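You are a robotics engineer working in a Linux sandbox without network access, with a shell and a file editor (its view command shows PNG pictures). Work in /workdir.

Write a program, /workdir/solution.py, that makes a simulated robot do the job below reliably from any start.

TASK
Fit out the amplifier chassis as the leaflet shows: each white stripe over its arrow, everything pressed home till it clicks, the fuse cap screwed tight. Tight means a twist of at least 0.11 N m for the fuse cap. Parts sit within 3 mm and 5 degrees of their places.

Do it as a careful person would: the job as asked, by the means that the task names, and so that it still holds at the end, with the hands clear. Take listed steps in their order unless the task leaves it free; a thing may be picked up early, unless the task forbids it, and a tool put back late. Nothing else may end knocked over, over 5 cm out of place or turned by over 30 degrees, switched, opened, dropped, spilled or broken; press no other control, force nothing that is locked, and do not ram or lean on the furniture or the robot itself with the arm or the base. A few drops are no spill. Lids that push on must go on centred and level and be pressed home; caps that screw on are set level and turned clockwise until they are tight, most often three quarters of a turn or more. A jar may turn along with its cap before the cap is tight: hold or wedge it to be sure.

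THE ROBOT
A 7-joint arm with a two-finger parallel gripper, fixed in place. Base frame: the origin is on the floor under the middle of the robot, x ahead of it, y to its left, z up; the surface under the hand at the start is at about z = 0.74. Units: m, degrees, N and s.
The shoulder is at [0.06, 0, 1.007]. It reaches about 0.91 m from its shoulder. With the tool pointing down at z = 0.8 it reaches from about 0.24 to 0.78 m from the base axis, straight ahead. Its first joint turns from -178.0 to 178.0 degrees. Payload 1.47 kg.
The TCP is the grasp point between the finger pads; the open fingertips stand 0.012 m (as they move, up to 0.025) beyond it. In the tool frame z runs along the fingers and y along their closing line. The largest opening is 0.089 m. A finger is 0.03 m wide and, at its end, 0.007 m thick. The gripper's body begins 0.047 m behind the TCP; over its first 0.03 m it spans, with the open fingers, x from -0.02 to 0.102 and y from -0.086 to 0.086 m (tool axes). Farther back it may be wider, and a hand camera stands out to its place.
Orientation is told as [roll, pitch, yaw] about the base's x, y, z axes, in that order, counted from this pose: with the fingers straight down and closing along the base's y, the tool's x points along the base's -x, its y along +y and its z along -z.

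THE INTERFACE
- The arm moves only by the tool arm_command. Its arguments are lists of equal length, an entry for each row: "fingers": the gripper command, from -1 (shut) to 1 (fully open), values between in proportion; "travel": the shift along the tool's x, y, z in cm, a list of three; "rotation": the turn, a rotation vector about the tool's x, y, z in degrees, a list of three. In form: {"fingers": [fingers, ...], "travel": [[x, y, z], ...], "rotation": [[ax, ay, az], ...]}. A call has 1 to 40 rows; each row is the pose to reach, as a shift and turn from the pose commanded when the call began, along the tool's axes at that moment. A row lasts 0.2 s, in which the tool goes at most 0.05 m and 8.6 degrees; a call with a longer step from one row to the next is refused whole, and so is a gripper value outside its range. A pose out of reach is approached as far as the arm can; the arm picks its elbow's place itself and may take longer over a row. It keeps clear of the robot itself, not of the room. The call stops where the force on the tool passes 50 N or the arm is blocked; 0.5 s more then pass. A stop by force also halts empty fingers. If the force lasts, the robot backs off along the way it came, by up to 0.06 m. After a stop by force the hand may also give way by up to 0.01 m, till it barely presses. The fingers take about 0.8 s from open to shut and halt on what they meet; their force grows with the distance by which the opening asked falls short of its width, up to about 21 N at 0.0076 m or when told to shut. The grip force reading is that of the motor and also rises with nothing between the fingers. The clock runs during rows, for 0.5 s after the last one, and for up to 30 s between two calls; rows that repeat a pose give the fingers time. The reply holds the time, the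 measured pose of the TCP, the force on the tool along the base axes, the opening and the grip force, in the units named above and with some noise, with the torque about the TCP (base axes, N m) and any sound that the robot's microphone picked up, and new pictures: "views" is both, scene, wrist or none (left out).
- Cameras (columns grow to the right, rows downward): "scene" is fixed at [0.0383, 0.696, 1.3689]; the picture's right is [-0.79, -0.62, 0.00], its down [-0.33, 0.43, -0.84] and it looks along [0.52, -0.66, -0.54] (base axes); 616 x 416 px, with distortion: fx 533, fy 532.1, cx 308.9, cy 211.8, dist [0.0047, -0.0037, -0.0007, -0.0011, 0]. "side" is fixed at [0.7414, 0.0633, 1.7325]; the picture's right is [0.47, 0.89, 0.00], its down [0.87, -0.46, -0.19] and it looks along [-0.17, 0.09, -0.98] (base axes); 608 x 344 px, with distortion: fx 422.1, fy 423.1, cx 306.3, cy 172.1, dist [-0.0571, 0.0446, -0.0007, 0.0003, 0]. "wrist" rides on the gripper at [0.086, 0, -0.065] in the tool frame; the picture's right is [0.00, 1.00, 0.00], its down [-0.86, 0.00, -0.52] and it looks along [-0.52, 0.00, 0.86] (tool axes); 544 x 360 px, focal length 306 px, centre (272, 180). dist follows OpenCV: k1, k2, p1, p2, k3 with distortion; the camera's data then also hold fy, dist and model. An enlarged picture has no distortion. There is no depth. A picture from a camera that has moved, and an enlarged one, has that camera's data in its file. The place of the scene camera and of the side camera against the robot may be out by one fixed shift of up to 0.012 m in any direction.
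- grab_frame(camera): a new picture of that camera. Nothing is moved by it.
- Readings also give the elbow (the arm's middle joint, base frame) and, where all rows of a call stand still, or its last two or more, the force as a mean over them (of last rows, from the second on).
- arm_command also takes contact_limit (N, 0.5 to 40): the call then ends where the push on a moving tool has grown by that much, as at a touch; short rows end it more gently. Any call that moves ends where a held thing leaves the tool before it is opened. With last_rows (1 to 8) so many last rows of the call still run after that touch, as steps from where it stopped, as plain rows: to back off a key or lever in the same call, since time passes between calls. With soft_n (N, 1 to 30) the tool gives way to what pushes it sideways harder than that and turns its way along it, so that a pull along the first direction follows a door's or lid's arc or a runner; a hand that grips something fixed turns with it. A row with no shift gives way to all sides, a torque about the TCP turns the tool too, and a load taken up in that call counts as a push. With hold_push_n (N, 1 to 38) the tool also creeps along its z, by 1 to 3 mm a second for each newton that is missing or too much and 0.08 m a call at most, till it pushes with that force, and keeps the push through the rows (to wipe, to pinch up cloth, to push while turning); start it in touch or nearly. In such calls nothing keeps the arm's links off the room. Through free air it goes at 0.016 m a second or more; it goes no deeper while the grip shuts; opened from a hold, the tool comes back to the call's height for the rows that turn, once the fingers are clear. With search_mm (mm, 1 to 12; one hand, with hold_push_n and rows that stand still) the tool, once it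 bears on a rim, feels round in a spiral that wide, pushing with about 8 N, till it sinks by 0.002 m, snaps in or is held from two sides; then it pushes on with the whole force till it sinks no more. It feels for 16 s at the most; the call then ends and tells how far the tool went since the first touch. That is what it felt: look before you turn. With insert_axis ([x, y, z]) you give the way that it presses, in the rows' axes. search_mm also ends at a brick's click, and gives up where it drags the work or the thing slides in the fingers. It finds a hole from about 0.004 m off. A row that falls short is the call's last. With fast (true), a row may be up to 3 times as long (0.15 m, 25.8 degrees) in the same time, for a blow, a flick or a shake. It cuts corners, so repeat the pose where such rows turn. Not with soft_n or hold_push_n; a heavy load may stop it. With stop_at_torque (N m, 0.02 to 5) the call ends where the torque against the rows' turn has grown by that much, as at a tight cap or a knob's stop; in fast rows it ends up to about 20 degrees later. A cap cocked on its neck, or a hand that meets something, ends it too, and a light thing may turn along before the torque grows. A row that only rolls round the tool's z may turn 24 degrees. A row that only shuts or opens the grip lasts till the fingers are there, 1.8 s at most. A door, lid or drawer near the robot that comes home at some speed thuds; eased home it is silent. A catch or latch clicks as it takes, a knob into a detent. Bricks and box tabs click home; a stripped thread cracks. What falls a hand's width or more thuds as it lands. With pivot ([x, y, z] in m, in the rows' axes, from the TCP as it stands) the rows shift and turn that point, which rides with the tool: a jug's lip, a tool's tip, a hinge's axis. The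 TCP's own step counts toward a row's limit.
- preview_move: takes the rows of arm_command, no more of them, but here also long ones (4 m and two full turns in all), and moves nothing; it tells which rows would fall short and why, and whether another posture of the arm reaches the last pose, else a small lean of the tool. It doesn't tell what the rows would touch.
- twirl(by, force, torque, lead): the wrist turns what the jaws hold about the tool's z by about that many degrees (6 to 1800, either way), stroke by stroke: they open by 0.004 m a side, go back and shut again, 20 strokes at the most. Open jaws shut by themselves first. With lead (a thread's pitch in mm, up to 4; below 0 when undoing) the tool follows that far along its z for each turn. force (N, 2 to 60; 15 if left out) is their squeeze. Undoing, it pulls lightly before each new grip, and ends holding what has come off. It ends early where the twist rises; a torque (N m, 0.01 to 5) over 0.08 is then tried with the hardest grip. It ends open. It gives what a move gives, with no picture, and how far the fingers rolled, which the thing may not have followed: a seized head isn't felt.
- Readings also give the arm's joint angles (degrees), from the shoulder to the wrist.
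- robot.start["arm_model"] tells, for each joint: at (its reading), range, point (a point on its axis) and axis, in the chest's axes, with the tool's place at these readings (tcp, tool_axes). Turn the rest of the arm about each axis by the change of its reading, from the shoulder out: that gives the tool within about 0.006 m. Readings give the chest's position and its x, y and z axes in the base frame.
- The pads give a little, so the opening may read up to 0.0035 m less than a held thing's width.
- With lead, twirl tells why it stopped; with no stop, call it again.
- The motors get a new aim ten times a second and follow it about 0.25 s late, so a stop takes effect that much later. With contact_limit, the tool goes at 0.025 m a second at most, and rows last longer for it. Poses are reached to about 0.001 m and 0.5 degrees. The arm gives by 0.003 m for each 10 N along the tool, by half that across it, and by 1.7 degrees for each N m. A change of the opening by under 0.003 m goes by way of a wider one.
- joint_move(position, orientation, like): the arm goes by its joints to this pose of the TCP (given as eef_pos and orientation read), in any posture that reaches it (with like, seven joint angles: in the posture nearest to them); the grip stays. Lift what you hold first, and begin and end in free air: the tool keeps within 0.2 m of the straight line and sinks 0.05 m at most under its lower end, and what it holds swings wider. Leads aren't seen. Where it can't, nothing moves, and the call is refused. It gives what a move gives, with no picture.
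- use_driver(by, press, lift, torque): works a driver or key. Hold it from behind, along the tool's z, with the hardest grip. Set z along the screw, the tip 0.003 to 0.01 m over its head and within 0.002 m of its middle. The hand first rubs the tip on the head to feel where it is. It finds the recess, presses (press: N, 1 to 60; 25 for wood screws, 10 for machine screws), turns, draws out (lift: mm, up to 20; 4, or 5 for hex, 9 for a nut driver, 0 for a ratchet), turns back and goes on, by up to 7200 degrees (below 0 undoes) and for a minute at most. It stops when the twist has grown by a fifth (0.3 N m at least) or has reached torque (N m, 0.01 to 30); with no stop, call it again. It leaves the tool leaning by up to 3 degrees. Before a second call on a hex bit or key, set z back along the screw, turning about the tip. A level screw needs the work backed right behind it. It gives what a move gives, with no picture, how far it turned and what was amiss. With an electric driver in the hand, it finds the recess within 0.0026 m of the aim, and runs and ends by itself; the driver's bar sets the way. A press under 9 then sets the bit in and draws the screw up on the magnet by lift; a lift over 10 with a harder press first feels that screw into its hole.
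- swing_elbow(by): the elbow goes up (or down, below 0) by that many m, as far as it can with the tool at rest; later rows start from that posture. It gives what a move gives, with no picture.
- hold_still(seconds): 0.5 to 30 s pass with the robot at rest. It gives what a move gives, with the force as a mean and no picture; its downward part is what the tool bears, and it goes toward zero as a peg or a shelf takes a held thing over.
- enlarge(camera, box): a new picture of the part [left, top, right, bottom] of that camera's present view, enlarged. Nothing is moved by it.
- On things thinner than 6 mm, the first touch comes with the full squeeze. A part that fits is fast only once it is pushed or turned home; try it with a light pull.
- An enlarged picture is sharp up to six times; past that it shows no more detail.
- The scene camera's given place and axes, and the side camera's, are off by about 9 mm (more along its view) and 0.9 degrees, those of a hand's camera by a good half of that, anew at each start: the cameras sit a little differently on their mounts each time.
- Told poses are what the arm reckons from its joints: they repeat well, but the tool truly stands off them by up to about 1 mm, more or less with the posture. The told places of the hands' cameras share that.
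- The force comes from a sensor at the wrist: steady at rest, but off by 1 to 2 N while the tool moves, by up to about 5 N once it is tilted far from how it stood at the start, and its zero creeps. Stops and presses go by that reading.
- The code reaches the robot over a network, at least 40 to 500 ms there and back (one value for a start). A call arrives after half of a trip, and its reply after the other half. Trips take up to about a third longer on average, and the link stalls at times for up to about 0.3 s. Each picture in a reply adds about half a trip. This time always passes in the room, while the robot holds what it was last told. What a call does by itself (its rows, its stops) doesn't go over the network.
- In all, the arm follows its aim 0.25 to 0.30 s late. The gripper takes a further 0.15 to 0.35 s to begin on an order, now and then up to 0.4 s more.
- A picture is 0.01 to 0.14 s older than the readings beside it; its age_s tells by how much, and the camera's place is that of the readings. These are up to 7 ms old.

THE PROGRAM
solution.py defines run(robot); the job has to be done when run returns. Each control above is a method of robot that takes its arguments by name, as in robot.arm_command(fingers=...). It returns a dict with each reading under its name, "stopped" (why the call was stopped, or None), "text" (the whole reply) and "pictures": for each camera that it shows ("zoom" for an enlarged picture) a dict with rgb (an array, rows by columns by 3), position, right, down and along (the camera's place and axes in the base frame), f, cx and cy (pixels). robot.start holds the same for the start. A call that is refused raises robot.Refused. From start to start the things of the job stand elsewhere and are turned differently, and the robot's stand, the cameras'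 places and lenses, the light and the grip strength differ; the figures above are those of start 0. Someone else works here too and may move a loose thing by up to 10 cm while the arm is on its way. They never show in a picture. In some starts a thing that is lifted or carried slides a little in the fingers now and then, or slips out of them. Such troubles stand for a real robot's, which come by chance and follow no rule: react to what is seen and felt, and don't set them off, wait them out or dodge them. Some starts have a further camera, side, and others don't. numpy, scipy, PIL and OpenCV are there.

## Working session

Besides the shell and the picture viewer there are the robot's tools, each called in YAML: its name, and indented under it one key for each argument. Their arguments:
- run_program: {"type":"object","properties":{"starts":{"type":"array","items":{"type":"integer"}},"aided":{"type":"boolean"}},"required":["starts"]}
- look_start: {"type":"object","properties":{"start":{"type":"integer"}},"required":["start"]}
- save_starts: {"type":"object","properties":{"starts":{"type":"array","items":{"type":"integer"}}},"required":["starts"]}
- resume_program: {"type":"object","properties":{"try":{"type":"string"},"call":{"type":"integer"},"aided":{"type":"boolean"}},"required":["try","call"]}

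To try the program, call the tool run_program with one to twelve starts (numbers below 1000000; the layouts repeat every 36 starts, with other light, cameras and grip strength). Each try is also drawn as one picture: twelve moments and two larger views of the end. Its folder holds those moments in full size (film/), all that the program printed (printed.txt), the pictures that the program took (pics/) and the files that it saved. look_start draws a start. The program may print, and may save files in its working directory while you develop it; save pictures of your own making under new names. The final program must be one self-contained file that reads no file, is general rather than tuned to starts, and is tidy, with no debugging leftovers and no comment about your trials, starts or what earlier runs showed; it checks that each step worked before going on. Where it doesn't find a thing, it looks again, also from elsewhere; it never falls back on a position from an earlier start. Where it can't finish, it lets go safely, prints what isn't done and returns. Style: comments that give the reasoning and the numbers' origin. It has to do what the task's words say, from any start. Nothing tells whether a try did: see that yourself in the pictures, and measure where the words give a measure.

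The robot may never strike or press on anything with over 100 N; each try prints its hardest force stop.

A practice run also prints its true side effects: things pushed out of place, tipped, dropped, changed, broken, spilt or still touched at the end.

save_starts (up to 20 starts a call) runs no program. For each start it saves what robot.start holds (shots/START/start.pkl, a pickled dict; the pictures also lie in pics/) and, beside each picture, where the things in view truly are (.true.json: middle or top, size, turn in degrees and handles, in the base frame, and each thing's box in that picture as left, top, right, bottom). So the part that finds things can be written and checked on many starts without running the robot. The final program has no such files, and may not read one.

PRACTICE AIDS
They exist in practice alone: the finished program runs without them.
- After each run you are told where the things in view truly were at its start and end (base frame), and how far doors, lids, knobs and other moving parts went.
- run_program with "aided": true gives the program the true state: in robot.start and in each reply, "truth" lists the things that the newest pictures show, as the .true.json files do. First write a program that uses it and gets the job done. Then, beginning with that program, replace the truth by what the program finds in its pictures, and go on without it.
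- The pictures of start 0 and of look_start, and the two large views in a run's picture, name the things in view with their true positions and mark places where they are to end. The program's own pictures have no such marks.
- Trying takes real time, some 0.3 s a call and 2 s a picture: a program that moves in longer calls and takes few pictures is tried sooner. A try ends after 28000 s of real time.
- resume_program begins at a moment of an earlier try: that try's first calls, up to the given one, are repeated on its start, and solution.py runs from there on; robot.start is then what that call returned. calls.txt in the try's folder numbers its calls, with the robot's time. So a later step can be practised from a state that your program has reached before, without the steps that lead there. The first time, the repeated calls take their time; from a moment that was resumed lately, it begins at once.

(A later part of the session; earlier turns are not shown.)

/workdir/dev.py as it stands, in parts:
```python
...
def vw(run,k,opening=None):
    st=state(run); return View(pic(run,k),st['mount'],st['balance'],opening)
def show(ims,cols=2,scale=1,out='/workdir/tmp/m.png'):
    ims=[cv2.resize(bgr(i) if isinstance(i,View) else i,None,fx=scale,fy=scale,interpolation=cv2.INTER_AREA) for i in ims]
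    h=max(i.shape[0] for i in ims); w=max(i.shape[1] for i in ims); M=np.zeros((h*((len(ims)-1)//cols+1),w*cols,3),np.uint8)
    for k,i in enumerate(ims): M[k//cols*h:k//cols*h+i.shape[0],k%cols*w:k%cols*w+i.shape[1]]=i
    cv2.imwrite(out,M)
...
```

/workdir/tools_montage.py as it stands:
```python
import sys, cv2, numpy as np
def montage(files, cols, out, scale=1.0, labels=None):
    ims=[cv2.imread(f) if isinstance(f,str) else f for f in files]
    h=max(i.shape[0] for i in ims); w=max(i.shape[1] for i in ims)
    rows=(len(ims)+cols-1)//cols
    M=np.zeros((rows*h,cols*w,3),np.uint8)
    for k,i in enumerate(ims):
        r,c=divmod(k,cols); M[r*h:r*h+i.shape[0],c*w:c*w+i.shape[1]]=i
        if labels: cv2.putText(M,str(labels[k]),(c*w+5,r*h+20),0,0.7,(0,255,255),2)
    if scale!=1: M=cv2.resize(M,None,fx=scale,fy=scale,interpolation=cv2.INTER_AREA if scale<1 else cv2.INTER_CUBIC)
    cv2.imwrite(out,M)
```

```bash
cd /workdir && sed -n 271,530p src/h_job.py
```

```text
            # A move ends where the part leaves the hand, so it has fallen from about here.
            part.pose = self.arm.pose @ self.grip
            self.bench.fall = part.middle
            raise Lost(f"the {part.kind.name} slipped out of the fingers")

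    def approach(self, part, hold, opening):
        """Brings the open fingers round a part, after a last look from just above it."""
        arm, kind, hover = self.arm, part.kind, hover_over(part.kind)
        arm.opening = opening
        self.go(raised(part.pose @ hold, hover))
        view = self.view(part.middle, 0.55 * kind.length + 0.015, part)
        # One picture can tell where it is on the table, but no more than that.
        level = np.where(abs(part.pose[2, :3]) < 0.75, 1.5, 0.1)
        where, share = fit_part([view], kind, part.pose, (*level, 0.1, 0.1, 0.01), (4, 3, 2, 1.5, 1))
        if share < 0.18:
            self.duds.append(part.pose @ hold)
            raise Lost(f"the {kind.name} has moved")
        part.pose, tool = where, where @ hold
        arm.move(raised(tool, hover))
        arm.move(tool, 0.1, contact_limit=5)
        # A touch in the last millimetres is the table's, which the fingertips almost reach round a thin part.
        if norm(arm.pose[:3, 3] - tool[:3, 3]) > 0.0025:
            self.duds.append(tool)
            arm.move(raised(arm.pose, hover), 0.3)
            raise Setback(f"the fingers met something on the way to the {kind.name}")
        if not arm.stopped and norm(arm.pose[:3, 3] - tool[:3, 3]) > 0.0007:
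            arm.move(tool)

    def withdraw(self, opening):
        self.held = None
        self.arm.set_opening(opening)
        self.arm.move(raised(self.arm.pose, HOVER), 0.25)

    def nudge(self, part, start, opening, travel, where):
        """Turns or pushes a lying part to where it can be picked up."""
        self.approach(part, inv(part.pose) @ start, opening)
        self.arm.set_opening(0)
        self.arm.move(pose(travel) @ self.arm.pose, 0.08, contact_limit=6)
        self.withdraw(self.arm.width + RELEASE)
        self.duds.append(start)
        part.pose = where

    def drag(self, shift):
        """Drags what the hand grips over the mat, in short steps."""
        arm, end, way = self.arm, self.arm.pose[:3, 3] + shift, unit(shift)
        for _ in range(int(norm(shift) / 0.005) + 6):
            # The chassis takes about 25 N; much more means that it has met something.
            if (end - arm.pose[:3, 3]) @ way < 0.003 or -arm.force @ way > 42:
                break
            # The arm sags as it pushes, which would jam the chassis. It gives by 0.3 mm per N, so this lifts with 4 N.
            arm.move(pose(0.006 * way + 0.0003 * (arm.force[2] + 4) * UP) @ arm.pose, 0.07)
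        arm.move(pose(0.0003 * arm.force * (1, 1, 0)) @ arm.pose, 0.07)

    def slide(self, shift):
        """Slides the chassis along one of its axes by its handle, and then finds anew just where it is."""
        arm, bench, here = self.arm, self.bench, self.bench.chassis
        holds, costs = self.planner().grips(here, shift)
        bench.move_chassis(here @ pose(shift))
        costs += self.planner().grips(bench.chassis, shift)[1]
        bench.move_chassis(here)
        if np.isinf(costs.min()):
            raise Setback("the chassis cannot be taken by its transformer")
        tool, arm.opening = here @ holds[costs.argmin()], handle_opening(shift)
        self.go(raised(tool, HOVER))
        if arm.move(tool, 0.1, contact_limit=5):
            arm.set_opening(0)
            self.drag(here[:3, :3] @ shift)
            bench.move_chassis(pose((arm.pose - tool)[:3, 3] * (1, 1, 0)) @ here)
        self.duds.append(tool)
        self.withdraw(handle_opening(shift))
        views = self.circle_chassis(0.2)
        # It may have swung by some degrees about the handle.
        guesses = bench.chassis @ pose(HANDLE) @ spin(np.arange(-12, 13, 3)) @ pose(-HANDLE)
        fits = [fit_part(views, CHASSIS, guess, (5, 5, 0.1, 0.01, 0.01, 3), (10, 8, 6, 4, 3, 2, 1.5, 1)) for guess in guesses]
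        bench.move_chassis(max(fits, key=lambda fit: fit[1])[0])

    def make_room(self, part, cost):
        """Takes a step towards getting at a part, if there is a way that is cheaper than this. Tells whether it did."""
        nudge = (np.inf,) if part.upright else self.planner(part).best_nudge(part, self.planner())
        slide, shift, others = self.best_slide(part) if nudge[0] > AWKWARD and not part.pressed else (np.inf, None, [])
        if cost <= min(nudge[0], slide):
            return False
        if nudge[0] <= slide:
            self.nudge(part, *nudge[1:])
        elif others:
            self.bench.clearings = self.bench.clearings[~self.bench.in_lane(shift, self.bench.clearings, 0.06)]
            self.locate(others[0])
            self.carry(others[0], self.bench.seat(next(step for step in STEPS if step[0] is others[0].kind)), due=False)
        else:
            self.slide(shift)
        return True

    def pick(self, part, hold, opening):
        arm, kind = self.arm, part.kind
        self.approach(part, hold, opening)
        arm.set_opening(0)
        # Glass is up to 3 mm thinner than the base, and the pads give by up to 3.5 mm.
        if not -min(0.007, kind.radius) < arm.width - span(kind, hold) < 0.003:
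            self.duds.append(arm.pose)
            self.withdraw(opening)
            raise self.bench.letdown(part, "was not between the fingers")
        # The pads centre it between them and turn its axis into their plane, unless they have it by its ends.
        along_x, _, axis, middle = (inv(arm.pose) @ part.pose @ pose(kind.length / 2 * UP))[:3].T
        grip = frame(middle * (1, 0, 1), axis * (1, span(kind, hold) != kind.width, 1), along_x) @ pose(-kind.length / 2 * UP)
        self.held, self.grip, part.pressed = part, grip, False
        arm.move(raised(arm.pose, HOVER), 0.15)
        self.check_grip()

    def feel_in(self, tool, place):
        """Lowers the held part into a place, trying round about if it lands on the rim. Tells whether it went in.

        The part may have slid down in the fingers, so a touch is judged against the rim as it was last felt.
        """
        arm, socket = self.arm, place.name == "socket"
        # A fuse that sits askew in the fingers jams half way down its bore, and slides home when it is let go.
        sunk = 0.005 if place.name == "holder" else place.entry / 2
        # Pins find their way from 2 mm off, the other parts from about 1 mm.
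        offsets = list(apply(spin(bearing(tool[:3, 1]) - 90), PROBES * (0.0022 if self.held.kind.keyed else 0.0014)))
        arm.clicked, rim, before = False, place.entry, offsets[0]
        arm.move(raised(tool, rim + 0.004), 0.1, contact_limit=4)
        while True:
            offset = offsets.pop(0)
            arm.move(pose(offset - 0.005 * UP) @ tool, 0.03, contact_limit=6 if socket else 4)
            self.check_grip()
            height = arm.pose[2, 3] - tool[2, 3]
            if not socket and (height < rim - sunk or place.name == "mat"):
                return bool(arm.stopped)
            if height < rim - sunk and not arm.clicked:
                # The sockets click at under 6 N; at about 10 N the part starts to slide in the fingers.
                arm.move(raised(arm.pose, -0.012), 0.02, contact_limit=10)
            if height > rim + sunk and before is not offset:
                offsets.insert(0, before)
            if arm.clicked or not offsets:
                return arm.clicked
            rim, before = max(height, place.entry), offset
            # The joints have play, so each try is aimed after a move down, like the one that follows.
            above = pose(offsets[0] + (height + place.entry + 0.004) * UP) @ tool
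            arm.move(above, 0.12, via=[raised(arm.pose, place.entry + 0.008), raised(above, 0.004)], contact_limit=12)

    def put(self, place, goal):
        """Sets the held part down at a pose and lets go; in a socket it is pressed till it clicks."""
        arm, part = self.arm, self.held
        self.go(raised(goal @ inv(self.grip), place.hover))
        view = self.view()
        view.hide(apply(arm.pose @ self.grip, part.kind.skin(0.01)))
        tool = pose(self.sight(place, view)) @ goal @ inv(self.grip)
        arm.move(raised(tool, place.hover))
        if not self.feel_in(tool, place):
            self.duds.append(tool)
            arm.move(raised(tool, place.hover), 0.2, via=[raised(arm.pose, place.entry)])
            raise Setback(f"the {part.kind.name} did not go into the {place.name}")
        part.pose, part.pressed = goal, place.name not in ("hole", "mat")
        self.withdraw(span(part.kind, inv(self.grip)) + RELEASE)

    def carry(self, part, seat, due=True):
        """Moves a part one stage nearer home, or just aside if it is not due. If a place will not take it, another has to."""
        planner = self.planner(part)
        if part.on_its_head:
            part.pose = min(part.pose @ SPINS, key=lambda way: planner.pick_cost(Part(part.kind, way)))
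        picks = planner.picks(part)
        offers = [offer for offer in self.offers(part, seat, planner) if due or offer[0] is not seat]
        _, pick, place, goal = planner.best_move(part.kind, picks, offers)
        cost = picks[1][pick] if place else np.inf
        if cost > AWKWARD and due and self.make_room(part, cost):
            return
        if place is None:
            raise self.bench.letdown(part, "cannot be moved in any way")
        offers.append((Place("mat", part.pose, 0.004), 20 + ONE_SPIN))
        self.pick(part, picks[0][pick], picks[2][pick])
        for _ in range(5):
            try:
                return self.put(place, goal)
            except Setback as setback:
                if not self.held:
                    raise
                print(setback)
            # What has kept it out of one hole is likely to keep it out of the other holes of that stand too.
            offers = [(other, further) for other, further in offers if other is not place
                      and not (other.name == place.name == "hole" and norm((other.pose - place.pose)[:3, 3]) < 0.2)]
            in_hand = (inv(self.grip)[None], np.zeros(1), None, np.zeros(1))
            _, _, place, goal = planner.best_move(part.kind, in_hand, offers)
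            if place is None:
                break
        # Nothing else is left but to lower it till it rests on something, so that it does not fall.
        self.arm.move(raised(self.arm.pose, TABLE - self.arm.pose[2, 3]), 0.05, contact_limit=4)
        self.withdraw(span(part.kind, inv(self.grip)) + RELEASE)
        raise Lost(f"there was no place for the {part.kind.name}")

    def tighten(self, cap):
        """Screws the cap down from straight above. 0.15 N m leaves a margin over the 0.11 N m that is asked for."""
        holds, _, openings, leans = self.planner(cap).picks(cap)
        if not len(holds):
            raise Setback("the fuse cap cannot be reached")
        best = abs(leans).argmin()
        self.approach(cap, holds[best], openings[best])
        for _ in range(4):
            self.arm.note(self.robot.twirl(by=720, torque=0.15, lead=1.1))
            tight = "rose to the torque" in self.arm.text
            if tight:
                break
        self.arm.opening = self.arm.width
        self.arm.move(raised(self.arm.pose, HOVER), 0.25)
        if not tight:
            raise Setback("the fuse cap did not get tight")

    def is_home(self, part, seat):
        error = inv(seat.pose) @ part.pose
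        turned = abs(bearing(error[:3, 0])) if part.kind.keyed and part.aligned else 0
        return part.pressed and norm(error[:3, 3]) < 0.005 and turned < 3.5

    def do(self, step):
        kind, part, lost, self.duds = step[0], None, False, []
        for _ in range(20):
            try:
                self.untwist()
                if lost:
                    self.survey()
                    part, lost = None, False
                seat, part = self.bench.seat(step), part or self.select(kind)
                self.locate(part)
                if self.is_home(part, seat):
                    if kind is CAP:
                        self.tighten(part)
                    part.fitted = True
                    return
                self.carry(part, seat)
            except Setback as setback:
                print(setback)
                lost |= isinstance(setback, Lost)
        raise Setback(f"the {kind.name} could not be fitted")

    def tidy_up(self):
        """Slides the chassis back if it has been drawn aside; it may end 0.05 m from where it stood, no more."""
        self.duds = []
        # With all parts in, the handle may be out of reach at the very place.
        for axis, leeway in itertools.product(np.eye(3)[[1, 0]], (0, 0.015, 0.028)):
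            try:
                if abs(self.astray @ axis) > leeway + 0.012:
                    self.untwist()
                    self.slide(axis * (self.astray - np.sign(self.astray) * leeway))
            except Setback as setback:
                print(setback)
        if norm(self.astray) > 0.048:
            print(f"The chassis stands {norm(self.astray):.3f} m from where it stood.")


def run(robot):
    fitter, done = Fitter(robot), 0
    try:
        fitter.first_survey()
        for step in STEPS:
            fitter.do(step)
            done += 1
        fitter.tidy_up()
    except Setback as setback:
        print(f"{setback}. Not fitted:", ", ".join(step[0].name for step in STEPS[done:]))
```

run_program:
  starts: [817,823,853,859,809,810,811,812,816,819,820,822]
  aided: true

```text
start 817: the program ran to its end; ended at 1116 s after 448 calls; force stops 0; side effects: none; picture: runs/033_start817/film.png
truly, at the start (base frame, m): amplifier chassis middle [0.647, 0.301, 0.798], turned 142.0 degrees; fuse middle [0.372, 0.345, 0.759], turned 135.0 degrees; short valve middle [0.511, 0.175, 0.776], turned 49.0 degrees; short valve middle [0.469, 0.146, 0.776], turned 130.0 degrees; tall valve middle [0.364, 0.449, 0.756], turned -68.0 degrees; tall valve middle [0.849, 0.085, 0.755], turned -60.0 degrees; rectifier valve middle [0.406, 0.282, 0.756], turned -37.0 degrees; capacitor can middle [0.903, 0.204, 0.757], turned -158.0 degrees; valve shield middle [0.61, 0.111, 0.779], turned 57.0 degrees; fuse cap middle [0.587, 0.615, 0.752], turned -12.0 degrees
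truly, at the end (base frame, m): amplifier chassis middle [0.647, 0.301, 0.798], turned 142.0 degrees; short valve middle [0.765, 0.25, 0.835], turned 143.0 degrees; short valve middle [0.713, 0.289, 0.835], turned 143.0 degrees; tall valve middle [0.618, 0.362, 0.846], turned 143.0 degrees; tall valve middle [0.666, 0.326, 0.846], turned 142.0 degrees; rectifier valve middle [0.57, 0.399, 0.841], turned 142.0 degrees; capacitor can middle [0.663, 0.227, 0.842], turned 143.0 degrees; valve shield middle [0.765, 0.25, 0.837], turned 34.0 degrees; fuse cap middle [0.716, 0.186, 0.823], turned -65.0 degrees; valve stand middle [0.443, 0.416, 0.749], turned -45.0 degrees; blue power plug middle [0.355, 0.575, 0.746], turned -45.0 degrees; leaflet middle [0.84, 0.471, 0.873], turned -46.0 degrees; blue power lead middle [0.258, 0.514, 0.742]; blue power plug middle [0.319, 0.611, 0.746], turned -45.0 degrees; red patch plug middle [0.274, 0.65, 0.747], turned -45.0 degrees; valve stand middle [0.768, 0.084, 0.749], turned -47.0 degrees
calls 448 pics 140 cpu 229 ['262:the tall valve is not where it was thought to be']

start 823: the program ran to its end; ended at 1416 s after 498 calls; force stops 0; side effects: none; picture: runs/033_start823/film.png
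truly, at the start (base frame, m): amplifier chassis middle [0.677, 0.327, 0.798], turned -45.0 degrees; fuse middle [0.369, 0.391, 0.759], turned 137.0 degrees; short valve middle [0.65, 0.137, 0.776], turned -3.0 degrees; short valve middle [0.476, 0.409, 0.776], turned 134.0 degrees; tall valve middle [0.524, 0.244, 0.756], turned -34.0 degrees; tall valve middle [0.8, 0.391, 0.756], turned 56.0 degrees; rectifier valve middle [0.436, 0.29, 0.756], turned 148.0 degrees; capacitor can middle [0.594, 0.184, 0.757], turned 33.0 degrees; valve shield middle [0.59, 0.068, 0.779], turned -106.0 degrees; fuse cap middle [0.304, 0.356, 0.752], turned -56.0 degrees; valve stand middle [0.437, 0.465, 0.749], turned -43.0 degrees; blue power lead middle [0.293, 0.549, 0.742]; blue power plug middle [0.391, 0.61, 0.746], turned -45.0 degrees; red patch lead middle [0.202, 0.614, 0.743]; blue power plug middle [0.354, 0.647, 0.746], turned -45.0 degrees; red patch plug middle [0.309, 0.685, 0.747], turned -45.0 degrees
truly, at the end (base frame, m): amplifier chassis middle [0.656, 0.301, 0.798], turned -43.0 degrees; short valve middle [0.591, 0.32, 0.835], turned -42.0 degrees; short valve middle [0.543, 0.364, 0.835], turned -43.0 degrees; tall valve middle [0.679, 0.238, 0.846], turned -44.0 degrees; tall valve middle [0.635, 0.279, 0.846], turned -44.0 degrees; rectifier valve middle [0.722, 0.197, 0.841], turned -44.0 degrees; capacitor can middle [0.647, 0.377, 0.842], turned -42.0 degrees; valve shield middle [0.543, 0.364, 0.837], turned 167.0 degrees; fuse cap middle [0.597, 0.422, 0.823], turned -23.0 degrees; valve stand middle [0.442, 0.467, 0.749], turned -42.0 degrees; leaflet middle [0.841, 0.579, 0.873], turned -40.0 degrees; blue power plug middle [0.391, 0.61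, 0.746], turned -45.0 degrees; blue power lead middle [0.293, 0.549, 0.742]
calls 498 pics 136 cpu 255 ['475:the chassis cannot be taken by its transformer', '475:the chassis cannot be taken by its transformer']

start 853: the program ran to its end; ended at 1231 s after 489 calls; force stops 0; side effects: none; picture: runs/033_start853/film.png
truly, at the start (base frame, m): amplifier chassis middle [0.647, 0.301, 0.798], turned 142.0 degrees; fuse middle [0.372, 0.345, 0.759], turned 135.0 degrees; short valve middle [0.511, 0.175, 0.776], turned 49.0 degrees; short valve middle [0.469, 0.146, 0.776], turned 130.0 degrees; tall valve middle [0.364, 0.449, 0.756], turned -68.0 degrees; tall valve middle [0.849, 0.085, 0.755], turned -60.0 degrees; rectifier valve middle [0.406, 0.282, 0.756], turned -37.0 degrees; capacitor can middle [0.903, 0.204, 0.757], turned -158.0 degrees; valve shield middle [0.61, 0.111, 0.779], turned 57.0 degrees; fuse cap middle [0.587, 0.615, 0.752], turned -12.0 degrees
truly, at the end (base frame, m): amplifier chassis middle [0.649, 0.305, 0.798], turned 143.0 degrees; short valve middle [0.768, 0.255, 0.835], turned 144.0 degrees; short valve middle [0.716, 0.294, 0.835], turned 143.0 degrees; tall valve middle [0.668, 0.33, 0.846], turned 143.0 degrees; tall valve middle [0.62, 0.366, 0.846], turned 143.0 degrees; rectifier valve middle [0.572, 0.403, 0.841], turned 142.0 degrees; capacitor can middle [0.666, 0.231, 0.842], turned 143.0 degrees; valve shield middle [0.768, 0.255, 0.837], turned 35.0 degrees; fuse cap middle [0.719, 0.191, 0.823], turned 56.0 degrees; valve stand middle [0.443, 0.416, 0.749], turned -45.0 degrees; leaflet middle [0.84, 0.471, 0.873], turned -46.0 degrees; blue power plug middle [0.355,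 0.575, 0.746], turned -45.0 degrees; blue power lead middle [0.258, 0.514, 0.742]
calls 489 pics 130 cpu 219 ['150:the arm did not arrive (None)']

start 859: the program ran to its end; ended at 1462 s after 500 calls; force stops 0; side effects: none; picture: runs/033_start859/film.png
truly, at the start (base frame, m): amplifier chassis middle [0.677, 0.327, 0.798], turned -45.0 degrees; fuse middle [0.369, 0.391, 0.759], turned 137.0 degrees; short valve middle [0.65, 0.137, 0.776], turned -3.0 degrees; short valve middle [0.476, 0.409, 0.776], turned 134.0 degrees; tall valve middle [0.524, 0.244, 0.756], turned -34.0 degrees; tall valve middle [0.8, 0.391, 0.756], turned 56.0 degrees; rectifier valve middle [0.436, 0.29, 0.756], turned 148.0 degrees; capacitor can middle [0.594, 0.184, 0.757], turned 33.0 degrees; valve shield middle [0.59, 0.068, 0.779], turned -106.0 degrees; fuse cap middle [0.304, 0.356, 0.752], turned -56.0 degrees; blue power lead middle [0.293, 0.549, 0.742]; valve stand middle [0.437, 0.465, 0.749], turned -43.0 degrees; red patch lead middle [0.202, 0.614, 0.743]; blue power plug middle [0.391, 0.61, 0.746], turned -45.0 degrees; blue power plug middle [0.354, 0.647, 0.746], turned -45.0 degrees; red patch plug middle [0.309, 0.685, 0.747], turned -45.0 degrees
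truly, at the end (base frame, m): amplifier chassis middle [0.674, 0.325, 0.798], turned -43.0 degrees; short valve middle [0.562, 0.388, 0.835], turned -43.0 degrees; short valve middle [0.609, 0.343, 0.835], turned -43.0 degrees; tall valve middle [0.696, 0.261, 0.846], turned -43.0 degrees; tall valve middle [0.653, 0.302, 0.846], turned -43.0 degrees; rectifier valve middle [0.74, 0.22, 0.841], turned -43.0 degrees; capacitor can middle [0.665, 0.4, 0.842], turned -44.0 degrees; valve shield middle [0.562, 0.388, 0.837], turned 121.0 degrees; fuse cap middle [0.617, 0.446, 0.823], turned -172.0 degrees; valve stand middle [0.438, 0.464, 0.749], turned -42.0 degrees; leaflet middle [0.841, 0.579, 0.873], turned -40.0 degrees; blue power plug middle [0.391, 0.61, 0.746], turned -45.0 degrees; blue power lead middle [0.293, 0.549, 0.742]
calls 500 pics 126 cpu 235 []

start 809: the program ran to its end; ended at 1436 s after 464 calls; force stops 0; side effects: none; picture: runs/033_start809/film.png
truly, at the start (base frame, m): amplifier chassis middle [0.394, 0.398, 0.798], turned -45.0 degrees; short valve middle [0.617, 0.22, 0.776], turned -37.0 degrees; short valve middle [0.158, 0.432, 0.776], turned -115.0 degrees; tall valve middle [0.508, 0.46, 0.756], turned -120.0 degrees; tall valve middle [0.551, 0.094, 0.756], turned -130.0 degrees; rectifier valve middle [0.286, 0.298, 0.756], turned -98.0 degrees; capacitor can middle [0.426, 0.05, 0.757], turned 74.0 degrees; valve shield middle [0.326, 0.215, 0.779], turned -144.0 degrees; fuse cap middle [0.231, 0.26, 0.752], turned -77.0 degrees
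truly, at the end (base frame, m): amplifier chassis middle [0.397, 0.398, 0.798], turned -44.0 degrees; short valve middle [0.332, 0.417, 0.835], turned -44.0 degrees; short valve middle [0.285, 0.463, 0.835], turned -43.0 degrees; tall valve middle [0.375, 0.376, 0.846], turned -45.0 degrees; tall valve middle [0.418, 0.334, 0.846], turned -44.0 degrees; rectifier valve middle [0.462, 0.292, 0.841], turned -43.0 degrees; capacitor can middle [0.389, 0.474, 0.842], turned -44.0 degrees; valve shield middle [0.285, 0.463, 0.837], turned -68.0 degrees; fuse cap middle [0.341, 0.52, 0.823], turned -71.0 degrees; valve stand middle [0.234, 0.637, 0.749], turned -58.0 degrees; leaflet middle [0.606, 0.573, 0.873], turned -42.0 degrees; blue power plug middle [0.108, 0.681, 0.746], turned -45.0 degrees; valve stand middle [0.518, 0.199, 0.749], turned -45.0 degrees
calls 464 pics 129 cpu 250 []

start 810: the program ran to its end; ended at 1260 s after 451 calls; force stops 0; side effects: none; picture: runs/033_start810/film.png
truly, at the start (base frame, m): amplifier chassis middle [0.571, 0.29, 0.798], turned -42.0 degrees; fuse middle [0.314, 0.356, 0.759], turned 131.0 degrees; short valve middle [0.555, 0.078, 0.776], turned -50.0 degrees; short valve middle [0.413, 0.145, 0.776], turned 19.0 degrees; tall valve middle [0.355, 0.245, 0.756], turned -134.0 degrees; tall valve middle [0.808, 0.205, 0.756], turned -137.0 degrees; rectifier valve middle [0.406, 0.559, 0.756], turned -44.0 degrees; capacitor can middle [0.483, 0.176, 0.757], turned -115.0 degrees; valve shield middle [0.481, 0.066, 0.779], turned 124.0 degrees; fuse cap middle [0.318, 0.453, 0.752], turned -12.0 degrees; valve stand middle [0.389, 0.422, 0.749], turned -49.0 degrees
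truly, at the end (base frame, m): amplifier chassis middle [0.57, 0.286, 0.798], turned -41.0 degrees; short valve middle [0.455, 0.344, 0.835], turned -40.0 degrees; short valve middle [0.504, 0.301, 0.835], turned -40.0 degrees; tall valve middle [0.595, 0.223, 0.846], turned -41.0 degrees; tall valve middle [0.55, 0.262, 0.846], turned -40.0 degrees; rectifier valve middle [0.641, 0.184, 0.841], turned -41.0 degrees; capacitor can middle [0.558, 0.361, 0.842], turned -41.0 degrees; valve shield middle [0.455, 0.344, 0.837], turned 39.0 degrees; fuse cap middle [0.507, 0.405, 0.823], turned -144.0 degrees; valve stand middle [0.389, 0.422, 0.749], turned -49.0 degrees; leaflet middle [0.707, 0.487, 0.873], turned -44.0 degrees; blue power plug middle [0.285, 0.575, 0.746], turned -45.0 degrees; blue power lead middle [0.187, 0.514, 0.742]
calls 451 pics 125 cpu 230 []

start 811: the program ran to its end; ended at 1005 s after 393 calls; force stops 0; side effects: none; picture: runs/033_start811/film.png
truly, at the start (base frame, m): amplifier chassis middle [0.633, 0.168, 0.798], turned -83.0 degrees; fuse middle [0.459, 0.387, 0.759], turned 90.0 degrees; short valve middle [0.391, -0.108, 0.776], turned -91.0 degrees; short valve middle [0.485, 0.47, 0.776], turned 169.0 degrees; tall valve middle [0.45, 0.297, 0.756], turned 46.0 degrees; tall valve middle [0.441, 0.011, 0.756], turned -63.0 degrees; rectifier valve middle [0.474, 0.162, 0.756], turned -16.0 degrees; capacitor can middle [0.521, -0.126, 0.757], turned -92.0 degrees; valve shield middle [0.399, 0.083, 0.779], turned -172.0 degrees; fuse cap middle [0.598, 0.455, 0.752], turned 172.0 degrees; valve stand middle [0.557, -0.075, 0.749], turned -90.0 degrees
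truly, at the end (base frame, m): amplifier chassis middle [0.633, 0.168, 0.798], turned -83.0 degrees; short valve middle [0.588, 0.288, 0.835], turned -83.0 degrees; short valve middle [0.596, 0.224, 0.835], turned -84.0 degrees; tall valve middle [0.603, 0.164, 0.846], turned -83.0 degrees; tall valve middle [0.609, 0.105, 0.846], turned -84.0 degrees; rectifier valve middle [0.616, 0.045, 0.841], turned -84.0 degrees; capacitor can middle [0.675, 0.231, 0.842], turned -84.0 degrees; valve shield middle [0.588, 0.288, 0.837], turned -135.0 degrees; fuse cap middle [0.668, 0.298, 0.823], turned -149.0 degrees; valve stand middle [0.557, -0.075, 0.749], turned -90.0 degrees; leaflet middle [0.906, 0.111, 0.873], turned -90.0 degrees; valve stand middle [0.559, 0.388, 0.749], turned -90.0 degrees
calls 393 pics 112 cpu 193 []

start 812: the program ran to its end; ended at 1203 s after 453 calls; force stops 0; side effects: none; picture: runs/033_start812/film.png
truly, at the start (base frame, m): amplifier chassis middle [0.472, 0.409, 0.798], turned -43.0 degrees; short valve middle [0.447, 0.187, 0.776], turned -155.0 degrees; short valve middle [0.232, 0.333, 0.776], turned -153.0 degrees; tall valve middle [0.337, 0.593, 0.791], turned -20.0 degrees; tall valve middle [0.68, 0.377, 0.756], turned -163.0 degrees; rectifier valve middle [0.204, 0.591, 0.756], turned -34.0 degrees; capacitor can middle [0.732, 0.292, 0.757], turned 140.0 degrees; valve shield middle [0.325, 0.303, 0.779], turned -97.0 degrees; fuse cap middle [0.406, 0.618, 0.752], turned 18.0 degrees; valve stand middle [0.266, 0.522, 0.749], turned -45.0 degrees; valve stand middle [0.588, 0.199, 0.749], turned -45.0 degrees
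truly, at the end (base frame, m): amplifier chassis middle [0.472, 0.409, 0.798], turned -43.0 degrees; short valve middle [0.407, 0.428, 0.835], turned -44.0 degrees; short valve middle [0.36, 0.472, 0.835], turned -44.0 degrees; tall valve middle [0.451, 0.386, 0.846], turned -42.0 degrees; tall valve middle [0.494, 0.345, 0.846], turned -41.0 degrees; rectifier valve middle [0.538, 0.304, 0.841], turned -44.0 degrees; capacitor can middle [0.463, 0.484, 0.842], turned -43.0 degrees; valve shield middle [0.36, 0.472, 0.837], turned 160.0 degrees; fuse cap middle [0.415, 0.53, 0.823], turned 99.0 degrees; valve stand middle [0.588, 0.199, 0.749], turned -45.0 degrees; leaflet middle [0.665, 0.627, 0.873], turned -50.0 degrees; valve stand middle [0.266, 0.523, 0.749], turned -45.0 degrees
calls 453 pics 143 cpu 260 ['283:the tall valve was not between the fingers']

start 816: the program ran to its end; ended at 1328 s after 479 calls; force stops 0; side effects: none; picture: runs/033_start816/film.png
truly, at the start (base frame, m): amplifier chassis middle [0.676, -0.205, 0.798], turned -87.0 degrees; fuse middle [0.463, 0.022, 0.759], turned 109.0 degrees; short valve middle [0.433, -0.458, 0.776], turned -81.0 degrees; short valve middle [0.777, 0.058, 0.776], turned 59.0 degrees; tall valve middle [0.519, -0.165, 0.756], turned -118.0 degrees; tall valve middle [0.587, -0.471, 0.756], turned -86.0 degrees; rectifier valve middle [0.466, -0.229, 0.756], turned 119.0 degrees; capacitor can middle [0.526, -0.293, 0.757], turned -4.0 degrees; valve shield middle [0.47, -0.306, 0.779], turned -2.0 degrees; fuse cap middle [0.427, -0.362, 0.752], turned -60.0 degrees; valve stand middle [0.557, 0.055, 0.749], turned -71.0 degrees
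truly, at the end (base frame, m): amplifier chassis middle [0.713, -0.208, 0.798], turned -86.0 degrees; short valve middle [0.674, -0.085, 0.835], turned -87.0 degrees; short valve middle [0.678, -0.15, 0.835], turned -87.0 degrees; tall valve middle [0.682, -0.21, 0.846], turned -86.0 degrees; tall valve middle [0.686, -0.27, 0.846], turned -86.0 degrees; rectifier valve middle [0.69, -0.33, 0.841], turned -86.0 degrees; capacitor can middle [0.758, -0.147, 0.842], turned -87.0 degrees; valve shield middle [0.674, -0.085, 0.837], turned -148.0 degrees; fuse cap middle [0.754, -0.08, 0.823], turned 46.0 degrees; valve stand middle [0.607, -0.424, 0.749], turned -90.0 degrees; leaflet middle [0.936, -0.226, 0.873], turned -90.0 degrees
calls 479 pics 145 cpu 240 ['254:the tall valve slipped out of the fingers', '479:the chassis cannot be taken by its transformer', '479:the chassis cannot be taken by its transformer']

start 819: the program ran to its end; ended at 1114 s after 416 calls; force stops 0; side effects: none; picture: runs/033_start819/film.png
truly, at the start (base frame, m): amplifier chassis middle [0.642, 0.234, 0.798], turned -94.0 degrees; fuse middle [0.512, 0.494, 0.759], turned 98.0 degrees; short valve middle [0.72, 0.022, 0.776], turned -11.0 degrees; short valve middle [0.532, 0.413, 0.755], turned 5.0 degrees; tall valve middle [0.414, 0.413, 0.756], turned -105.0 degrees; tall valve middle [0.725, -0.038, 0.756], turned -101.0 degrees; rectifier valve middle [0.486, 0.341, 0.756], turned 77.0 degrees; capacitor can middle [0.468, 0.123, 0.757], turned 121.0 degrees; valve shield middle [0.378, 0.126, 0.779], turned -41.0 degrees; fuse cap middle [0.387, -0.004, 0.752], turned -161.0 degrees; valve stand middle [0.557, 0.025, 0.749], turned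 -90.0 degrees
truly, at the end (base frame, m): amplifier chassis middle [0.642, 0.234, 0.798], turned -94.0 degrees; short valve middle [0.62, 0.361, 0.835], turned -93.0 degrees; short valve middle [0.616, 0.296, 0.835], turned -95.0 degrees; tall valve middle [0.611, 0.237, 0.846], turned -94.0 degrees; tall valve middle [0.607, 0.177, 0.846], turned -93.0 degrees; rectifier valve middle [0.603, 0.117, 0.841], turned -93.0 degrees; capacitor can middle [0.695, 0.289, 0.842], turned -94.0 degrees; valve shield middle [0.62, 0.361, 0.837], turned 105.0 degrees; fuse cap middle [0.7, 0.356, 0.823], turned 91.0 degrees; valve stand middle [0.557, 0.025, 0.749], turned -90.0 degrees; leaflet middle [0.883, 0.218, 0.873], turned -92.0 degrees
calls 416 pics 120 cpu 201 []

start 820: the program ran to its end; ended at 1197 s after 424 calls; force stops 0; side effects: none; picture: runs/033_start820/film.png
truly, at the start (base frame, m): amplifier chassis middle [0.366, 0.415, 0.798], turned -83.0 degrees; fuse middle [0.219, 0.357, 0.759], turned 180.0 degrees; short valve middle [0.582, 0.411, 0.776], turned -84.0 degrees; short valve middle [0.141, 0.573, 0.776], turned 141.0 degrees; tall valve middle [0.351, 0.626, 0.756], turned -6.0 degrees; tall valve middle [0.623, 0.511, 0.756], turned 13.0 degrees; rectifier valve middle [0.11, 0.349, 0.756], turned 42.0 degrees; capacitor can middle [0.586, 0.578, 0.757], turned 118.0 degrees; valve shield middle [0.595, 0.344, 0.779], turned -43.0 degrees; fuse cap middle [0.127, 0.498, 0.752], turned -158.0 degrees; blue power lead middle [0.019, 0.395, 0.742]; blue power plug middle [-0.007, 0.508, 0.746], turned 0.0 degrees; blue power plug middle [0.045, 0.508, 0.746], turned 0.0 degrees; red patch plug middle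 [-0.066, 0.503, 0.747], turned 0.0 degrees; red patch lead middle [-0.091, 0.377, 0.743]; red patch plug middle [-0.118, 0.503, 0.747], turned 0.0 degrees
truly, at the end (base frame, m): amplifier chassis middle [0.366, 0.415, 0.798], turned -83.0 degrees; short valve middle [0.328, 0.47, 0.835], turned -83.0 degrees; short valve middle [0.319, 0.535, 0.835], turned -83.0 degrees; tall valve middle [0.335, 0.411, 0.846], turned -83.0 degrees; tall valve middle [0.343, 0.351, 0.846], turned -83.0 degrees; rectifier valve middle [0.351, 0.292, 0.841], turned -83.0 degrees; capacitor can middle [0.407, 0.479, 0.842], turned -82.0 degrees; valve shield middle [0.319, 0.535, 0.837], turned -6.0 degrees; fuse cap middle [0.398, 0.545, 0.823], turned -122.0 degrees; valve stand middle [0.219, 0.458, 0.749], turned 0.0 degrees; valve stand middle [0.675, 0.457, 0.749], turned 0.0 degrees; blue power lead middle [0.019, 0.395, 0.742]
calls 424 pics 116 cpu 196 []

start 822: the program ran to its end; ended at 1022 s after 374 calls; force stops 0; side effects: none; picture: runs/033_start822/film.png
truly, at the start (base frame, m): amplifier chassis middle [0.505, -0.33, 0.798], turned -89.0 degrees; short valve middle [0.636, -0.545, 0.776], turned -35.0 degrees; short valve middle [0.379, -0.435, 0.776], turned -163.0 degrees; tall valve middle [0.428, -0.017, 0.756], turned 159.0 degrees; tall valve middle [0.351, -0.466, 0.756], turned 8.0 degrees; rectifier valve middle [0.393, -0.236, 0.756], turned -53.0 degrees; capacitor can middle [0.476, -0.622, 0.757], turned -82.0 degrees; valve shield middle [0.306, -0.402, 0.779], turned 31.0 degrees; fuse cap middle [0.297, -0.327, 0.752], turned -28.0 degrees; blue power plug middle [0.508, 0.055, 0.746], turned -90.0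 degrees; blue power plug middle [0.508, 0.107, 0.746], turned -90.0 degrees; blue power lead middle [0.395, 0.081, 0.742]; red patch plug middle [0.503, 0.166, 0.747], turned -90.0 degrees; red patch plug middle [0.503, 0.218, 0.747], turned -90.0 degrees; red patch lead middle [0.377, 0.192, 0.743]; valve stand middle [0.457, -0.119, 0.749], turned -90.0 degrees
truly, at the end (base frame, m): amplifier chassis middle [0.505, -0.33, 0.798], turned -89.0 degrees; short valve middle [0.473, -0.271, 0.835], turned -90.0 degrees; short valve middle [0.472, -0.206, 0.835], turned -90.0 degrees; tall valve middle [0.475, -0.391, 0.846], turned -89.0 degrees; tall valve middle [0.474, -0.331, 0.846], turned -89.0 degrees; rectifier valve middle [0.475, -0.451, 0.841], turned -88.0 degrees; capacitor can middle [0.553, -0.272, 0.842], turned -89.0 degrees; valve shield middle [0.472, -0.206, 0.837], turned 62.0 degrees; fuse cap middle [0.552, -0.205, 0.823], turned 16.0 degrees; valve stand middle [0.423, -0.553, 0.749], turned -89.0 degrees; leaflet middle [0.736, -0.258, 0.873], turned -84.0 degrees; valve stand middle [0.457, -0.119, 0.749], turned -90.0 degrees
calls 374 pics 109 cpu 184 []
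```

```bash
cd /workdir && cat lg && ./lg 812 255 300 | cut -c1-220; sed -n 275,288p runs/033_start812/calls.txt | cut -c1-400
```

```text
#!/bin/bash
# lg <start> <from call> <to call> [exclude regex]
awk -v a=$2 -v b=$3 '$1>=a && $1<=b' $(ls -d runs/*_start$1 | tail -1)/log.txt | grep -Ev "${4:-swing_elbow}" | tr -s ' ' | cut -c1-190
 258 738 p82 approach share 0.65 [ 1.1 0.1 -0. ] err[0.7 0.5 0.1] tilt 0.0/0 open 12 miss [0. 0.1 0.3] [59.5 46.4 7.8 76.1 -6.4 57.7 75.1]
 260 743 p82 picked w 29.5
 262 747 p83 held err[ 0.2 -0.6 0. ] tilt 0.3/1 stripe -1.4
 262 747 p83 sight [ 0.1 -0.2 0. ] 
 264 751 p83 probe aim [0. 0.] at [-0.4 -0.4 15.8] F [-0.3 0.4 -0.2] 
 265 754 p83 probe aim [0. 0.] at [ 0.9 -1. -0.3] F [ 0.3 -2. -0.9] stop click
 265 754 p83 feel socket True probes 1.0
 271 768 p85 stripe -0.2 c1.24 facing 17
 271 768 p85 stripe 115.5 c0.01 facing 120
 271 768 p85 locate tall valve sc 0.61 0.59 err[ 0.2 0.9 -0.9] tilt 0.0/0 stripe -1.6 aligned [451. 387. 845.]
 271 768 p85 home True [-0.1 0.6 -1.6] turn -0.2
 271 768 p85 [1491 183] == step tall valve
 275 778 p87 locate tall valve sc 0.65 0.41 err[0.1 0.1 0. ] tilt 90.0/91 dir -0.0 [680. 377. 756.]
 275 778 p87 plan 22.1 pick 10.3 lean 130 mat [102. 466. 756.]
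 280 793 p88 approach share 0.65 [-0.6 0.5 0. ] err[-0.6 0.6 0. ] tilt 90.0/91 dir -0.0 open 12 miss [-0.2 0.4 -0.6] [ 1.5 72.5 37.4 51.2 5.1 62.4 -94.2]
 283 799 p88 !! pick the tall valve was not between the fingers
275 778.8 s enlarge
276 786.6 s arm_command
277 786.8 s enlarge
278 788.1 s arm_command
279 792.3 s arm_command
280 793.4 s arm_command
281 795.2 s arm_command
282 797.0 s arm_command
283 798.8 s arm_command
284 804.8 s arm_command
285 805.0 s grab_frame
286 807.5 s arm_command
287 808.6 s swing_elbow
288 809.1 s grab_frame
```

```bash
cd /workdir && ./lg 853 125 165 | cut -c1-220; echo; ./lg 816 440 480 | cut -c1-200; echo; ./lg 823 440 500 | cut -c1-200; cat dev.py
```

```text
 125 352 p46 locate capacitor sc 0.66 0.29 err[ 0.6 -0.8 0.5] tilt 90.7/90 dir 0.1 [904. 203. 758.]
 125 352 p46 plan 23.1 pick 10.9 lean 48 mat [302. 388. 757.]
 129 363 p47 approach share 0.73 [ 0.3 0.2 -0. ] err[ 0.9 -0.6 0.5] tilt 90.7/90 dir 0.1 open 55 miss [-0.2 -0.4 0.3] [10.9 90.4 9.5 25.3 -6. 16.8 -6. ]
 131 367 p47 picked w 84.8
 133 373 p48 held err[0.3 0.2 0.3] tilt 90.2/90 dir 0.6
 133 373 p48 sight [0. 0. 0.] 
 135 377 p48 probe aim [0. 0.] at [0.2 0.3 8.3] F [-0.2 0.4 -1.4] 
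 136 380 p48 probe aim [0. 0.] at [0.5 0.1 0.1] F [-0.7 1.1 -0.4] stop 
 136 380 p48 feel mat True probes 1.0
 144 394 p50 locate capacitor sc 0.79 0.24 err[ 0.9 -0.1 1.2] tilt 91.6/90 dir 0.8 [268. 411. 758.]
 144 394 p50 plan 5.5 pick 1.2 lean 55 hole [419. 392. 744.]
 145 401 p50 arm_command ['out of reach, approached as far as the arm can: row 17 (row 17: joint 6, 7 at its end (1 is at the shoulder); '] [42.2, 59.7, 60.4, 79.0, 121.0, -94.4, -175.3]
 147 404 p50 arm_command ['out of reach, approached as far as the arm can: row 5 (row 5: joint 6, 7 at its end (1 is at the shoulder); sh'] [42.5, 59.7, 60.1, 79.1, 120.7, -94.8, -175.4]
 149 407 p50 arm_command ['out of reach, approached as far as the arm can: row 8 (row 8: joint 6, 7 at its end (1 is at the shoulder); sh'] [42.2, 59.5, 60.2, 79.4, 120.8, -94.4, -175.0]
 150 408 p50 !! go the arm did not arrive (None)
 153 420 p50 joint_move [] [25.0, -26.4, 1.4, 129.3, 1.0, 46.0, -0.7]
 153 420 p50 by_joints True [ 25. -26.4 1.4 129.3 1. 46. -0.7]
 157 429 p52 locate capacitor sc 0.77 0.29 err[ 0.9 -0.7 1.1] tilt 91.6/90 dir 0.3 [268. 410. 758.]
 157 429 p52 plan 5.5 pick 1.2 lean 55 hole [419. 392. 744.]
 161 442 p53 approach share 0.54 [0.4 0.4 0. ] err[ 1.3 -0.3 1.1] tilt 91.6/90 dir 0.3 open 12 miss [0.6 0.2 0.1] [ 49.4 32.2 33.7 116.5 -56.7 68.3 -30.2]
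 163 446 p53 picked w 33.5

 443 1232 p137 locate rectifier sc 0.65 0.14 err[0.4 0.6 0.4] tilt 89.2/91 dir -1.2 [ 466. -228. 756.]
 443 1232 p137 plan 6.5 pick 1.1 lean 65 hole [ 518. -424. 744.]
 448 1246 p138 approach share 0.77 [0.7 0.7 0. ] err[1.1 1.4 0.4] tilt 89.2/91 dir -1.2 open 12 miss [-0.1 -0.5 -0.2] [-31.5 30.7 12.9 109.1 -27.4 61.3 -29.6]
 450 1251 p138 picked w 29.0
 452 1256 p139 held err[-0.6 -0. 1.8] tilt 0.1/2
 452 1256 p139 sight [-0.3 -0.2 0. ] 0.95
 454 1260 p139 probe aim [0. 0.] at [ 0.2 0.3 17.4] F [ 1.1 -0.4 -0.3] 
 455 1264 p139 probe aim [0. 0.] at [ 0.4 -0.5 3. ] F [ 1.5 -0.5 0.2] stop 
 455 1264 p139 feel hole True probes 1.0
 461 1277 p141 stripe 80.3 c0.40 facing 16
 461 1277 p141 stripe 164.6 c1.00 facing 134
 461 1277 p141 locate rectifier sc 0.77 0.77 err[0.7 0.3 0.1] tilt 0.0/0 stripe -0.4 aligned [ 518. -425. 786.]
 461 1277 p141 plan 0.9 pick 0.6 lean 7 socket [ 691. -329. 800.]
 466 1294 p142 approach share 0.68 [ 0.4 1.2 -0. ] err[1.1 1.5 0.1] tilt 0.0/0 open 12 miss [0.6 0.3 0.1] [-66.9 43.6 28.7 87.2 -15.3 53.9 -80.9]
 468 1299 p142 picked w 29.0
 470 1304 p143 held err[ 0.5 -1.4 0.5] tilt 0.2/0 stripe 0.6
 470 1304 p143 sight [0. 0. 0.] 
 472 1308 p143 probe aim [0. 0.] at [ 0.3 0. 15.5] F [ 0.3 -0.6 0. ] 
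 473 1312 p143 probe aim [0. 0.] at [-1. -1.6 -0.2] F [ 0.6 -2.2 -0.6] stop click
 473 1312 p143 feel socket True probes 1.0
 479 1328 p145 stripe -0.3 c1.51 facing 11
 479 1328 p145 stripe 176.1 c0.11 facing 116
 479 1328 p145 locate rectifier sc 0.66 0.66 err[ 0.8 0.7 -0.1] tilt 0.0/0 stripe -0.6 aligned [ 691. -329. 841.]
 479 1328 p145 home True [ 0.5 -0.1 -0.9] turn -0.3
 479 1328 p145 !! slide the chassis cannot be taken by its transformer
 479 1328 p145 !! slide the chassis cannot be taken by its transformer

 440 1274 p123 held err[ 0.8 -0.7 -3.3] tilt 0.3/1 stripe 0.1
 440 1274 p123 sight [-0.7 -0.2 0. ] 
 442 1278 p123 probe aim [0. 0.] at [-0.5 0.4 16.1] F [ 0.6 0.3 -1.6] 
 443 1282 p123 probe aim [0. 0.] at [-0.1 -0.1 -3.2] F [ 0.7 0.5 -0.5] stop click
 443 1282 p123 feel socket True probes 1.0
 449 1296 p125 stripe -0.1 c1.32 facing 16
 449 1296 p125 stripe 181.0 c-0.00 facing 106
 449 1296 p125 locate tall valve sc 0.53 0.54 err[ 0.8 0.1 -2. ] tilt 0.0/0 stripe 0.8 aligned [637. 207. 844.]
 449 1296 p125 home True [ 0.5 -0.8 -2.8] turn -0.1
 449 1296 p125 [2102 240] == step rectifier
 453 1310 p127 stripe 75.9 c0.20 facing 14
 453 1310 p127 stripe 113.6 c0.02 facing 105
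 455 1316 p128 stripe -181.6 c0.65 facing -135
 457 1320 p129 stripe 178.6 c0.77 facing 178
 457 1320 p129 locate rectifier sc 0.69 0.68 err[ 0.3 -0.5 0.1] tilt 0.0/0 stripe 0.7 aligned [738. 64. 786.]
 457 1320 p129 plan 0.5 pick 0.3 lean 0 socket [679. 164. 800.]
 462 1336 p130 approach share 0.77 [ 0.4 1.5 -0. ] err[0.7 1.1 0.1] tilt 0.0/0 open 12 miss [ 0.7 -0.1 0.9] [ -4.4 54.8 17.4 62.7 -15.9 65. -75.5]
 464 1340 p130 picked w 29.0
 466 1347 p131 held err[ 1.1 -1. -0.2] tilt 0.1/0 stripe 1.1
 466 1347 p131 sight [-0.9 0.1 0. ] 
 468 1351 p131 probe aim [0. 0.] at [ 0. 0.5 16.3] F [ 0.6 0.5 -1.7] 
 469 1355 p131 probe aim [0. 0.] at [-0.1 -1.2 -0.9] F [ 0.7 -0.6 -1.3] stop click
 469 1355 p131 feel socket True probes 1.0
 475 1369 p133 stripe -1.1 c1.11 facing 16
 475 1369 p133 stripe 179.7 c0.01 facing 106
 475 1369 p133 locate rectifier sc 0.64 0.63 err[ 0.5 -0.2 -1.7] tilt 0.0/0 stripe -0.3 aligned [679. 164. 839.]
 475 1369 p133 home True [ 0.4 -0.7 -2.5] turn -1.1
 475 1369 p133 !! slide the chassis cannot be taken by its transformer
 475 1369 p133 !! slide the chassis cannot be taken by its transformer
 479 1381 p133 drag [677.3 286. 846. ] [-8.8 -4.8 2.1]
 480 1383 p133 drag [677.7 286.4 845.3] [-19.5 -11.3 4.3]
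 481 1384 p133 drag [678. 286.5 844.8] [-28. -16.6 4.2]
 482 1386 p133 drag [683.7 290.9 845. ] [-22. -15.7 -1.6]
 483 1387 p133 drag [688.2 293.7 844.6] [-23.2 -17.6 -1.4]
 484 1389 p133 drag [692.4 296.7 844.7] [-21.2 -17.3 -1.5]
 485 1390 p133 drag [697.6 301. 845. ] [-20.3 -17.2 -1.5]
 486 1392 p133 drag [702.8 305.5 845.1] [-19.4 -16.6 -1.5]
 487 1393 p133 drag [707.2 309.6 845.4] [-17.3 -16.7 -2.1]
 488 1395 p133 drag [711.1 312.9 845.5] [-18.7 -17.4 -2.2]
 489 1396 p133 drag [716.6 318.2 846.2] [-17.3 -16.9 -3.2]
 490 1398 p133 drag [716.4 318.1 846.6] [ 4.6 -2.8 -7.8]
 498 1415 p136 slid [-0. 0.1 0. ] [ 3.2 -32.8 0.2] yaw 2.2 err [0.4 1.3] 0.2
import glob,pickle,sys,os,time,json,importlib
import numpy as np,cv2
np.set_printoptions(precision=4,suppress=True,linewidth=200)
src=''.join(open(f).read() for f in sorted(glob.glob('/workdir/src/*.py')))
open('/workdir/sol.py','w').write(src)
from sol import *
import sol,truth
from tools_montage import montage
RUNS={int(d.split('start')[1]):d for d in sorted(glob.glob('/workdir/runs/009_*')+glob.glob('/workdir/runs/01[01]_*')) if os.path.exists(d+'/cal2.pkl')}
def load(d,pat,mount=np.eye(4),bal=(0,1)):
    out=[]
    for f in sorted(glob.glob(f'{d}/{pat}.pkl')):
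        k=pickle.load(open(f,'rb')); v=View(k['pic'],mount,bal,k['width']); v.name=os.path.basename(f)[:-4]; v.truth=k['truth'] or []; v.T=k['T']; v.q=k['q']; out.append(v)
    return out
def alltruth(views):
    T={}
    for v in views:
        for t in v.truth:
            if 'centre' in t: T[(t['name'],round(t['centre'][0],2),round(t['centre'][1],2))]=t
    return list(T.values())
def bgr(v,g=0.7): return (255*(np.nan_to_num(v.rgb,nan=0)[:,:,::-1]/255)**g).astype(np.uint8).copy()
KINDS={'fuse':FUSE,'fuse cap':CAP,'capacitor can':CAPACITOR,'short valve':SHORT,'tall valve':TALL,'rectifier valve':RECTIFIER,'valve shield':SHIELD}
def drawpart(im,v,kind,P,col=(0,0,255),s=1):
    pts,_=outline(v,kind,P,0.002)
    for u in v.project(apply(P,pts)): cv2.circle(im,tuple((((u+.5)*s-.5)*16).astype(int).tolist()),10,col,-1,cv2.LINE_AA,4)
    return im
RUNS2={int(d.split('start')[1]):d for d in sorted(glob.glob('/workdir/runs/015_*'))}
def prep(d):
    """views (calibrated, balanced), chassis, truth list"""
    f='/workdir/tmp/prep_%s.pkl'%os.path.basename(d)
    if not os.path.exists(f):
        V=load(d,'s??'); C=load(d,'cal?')
        ch=max((spot_chassis(v) for v in V[len(V)//2-1:len(V)//2+2]+[V[len(V)//6]]),key=lambda e:e[0])[1]
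        ch,X,n=calibrate(V+C,ch); pickle.dump((ch,X,colour_balance(V+C,ch)),open(f,'wb'))
    ch,X,bal=pickle.load(open(f,'rb')); V=load(d,'s??',X,bal)
    return V,ch,alltruth(V)
def pic(run,k):
    """k-th picture (1-based, as pN in log.txt) of a run"""
    fs=[f for f in sorted(glob.glob(f'/workdir/runs/{run}/pics/*.png'),key=lambda f:int(os.path.basename(f).split('_')[0])) if not os.path.basename(f).startswith('000')]
    f=fs[k-1]; j=json.load(open(f[:-3]+'json')); j['rgb']=cv2.imread(f)[:,:,::-1].copy(); return j
def state(run,n=None):
    fs=sorted(glob.glob(f'/workdir/runs/{run}/state*.pkl'),key=lambda f:int(f.split('state')[-1][:-4]))
    return pickle.load(open(fs[0] if n is None else [f for f in fs if int(f.split('state')[-1][:-4])<=n][-1],'rb'))
def vw(run,k,opening=None):
    st=state(run); return View(pic(run,k),st['mount'],st['balance'],opening)
def show(ims,cols=2,scale=1,out='/workdir/tmp/m.png'):
    ims=[cv2.resize(bgr(i) if isinstance(i,View) else i,None,fx=scale,fy=scale,interpolation=cv2.INTER_AREA) for i in ims]
    h=max(i.shape[0] for i in ims); w=max(i.shape[1] for i in ims); M=np.zeros((h*((len(ims)-1)//cols+1),w*cols,3),np.uint8)
    for k,i in enumerate(ims): M[k//cols*h:k//cols*h+i.shape[0],k%cols*w:k%cols*w+i.shape[1]]=i
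    cv2.imwrite(out,M)
def rundir(s): return os.path.basename(sorted(glob.glob('/workdir/runs/*_start%d'%s))[-1])
def survey_views(s,first=1,run=None):
    run=run or rundir(s); st=state(run)
    return [View(pic(run,k),st['mount'],st['balance'],FULL_OPENING) for k in range(first,first+(21 if run<"020" else 27))],st
```

```bash
cd /workdir && ls runs/033_start812 runs/033_start812/film | head -60; ./lg 812 284 330 | cut -c1-200; ./px <<'E'
from dev import *
show([vw('033_start812',k) for k in (86,87,88)]+[vw('033_start812',k) for k in (116,117,118)],3,0.75)
E
```

```text
runs/033_start812:
calls.txt
film
film.png
log.txt
pics
printed.txt
solution.py
state114.pkl
state179.pkl
state201.pkl
state224.pkl
state247.pkl
state271.pkl
state405.pkl
state63.pkl
state85.pkl

runs/033_start812/film:
00_0s.png
01_34s.png
02_55s.png
03_109s.png
04_173s.png
05_252s.png
06_384s.png
07_534s.png
08_671s.png
09_919s.png
10_1081s.png
11_1203s.png
```

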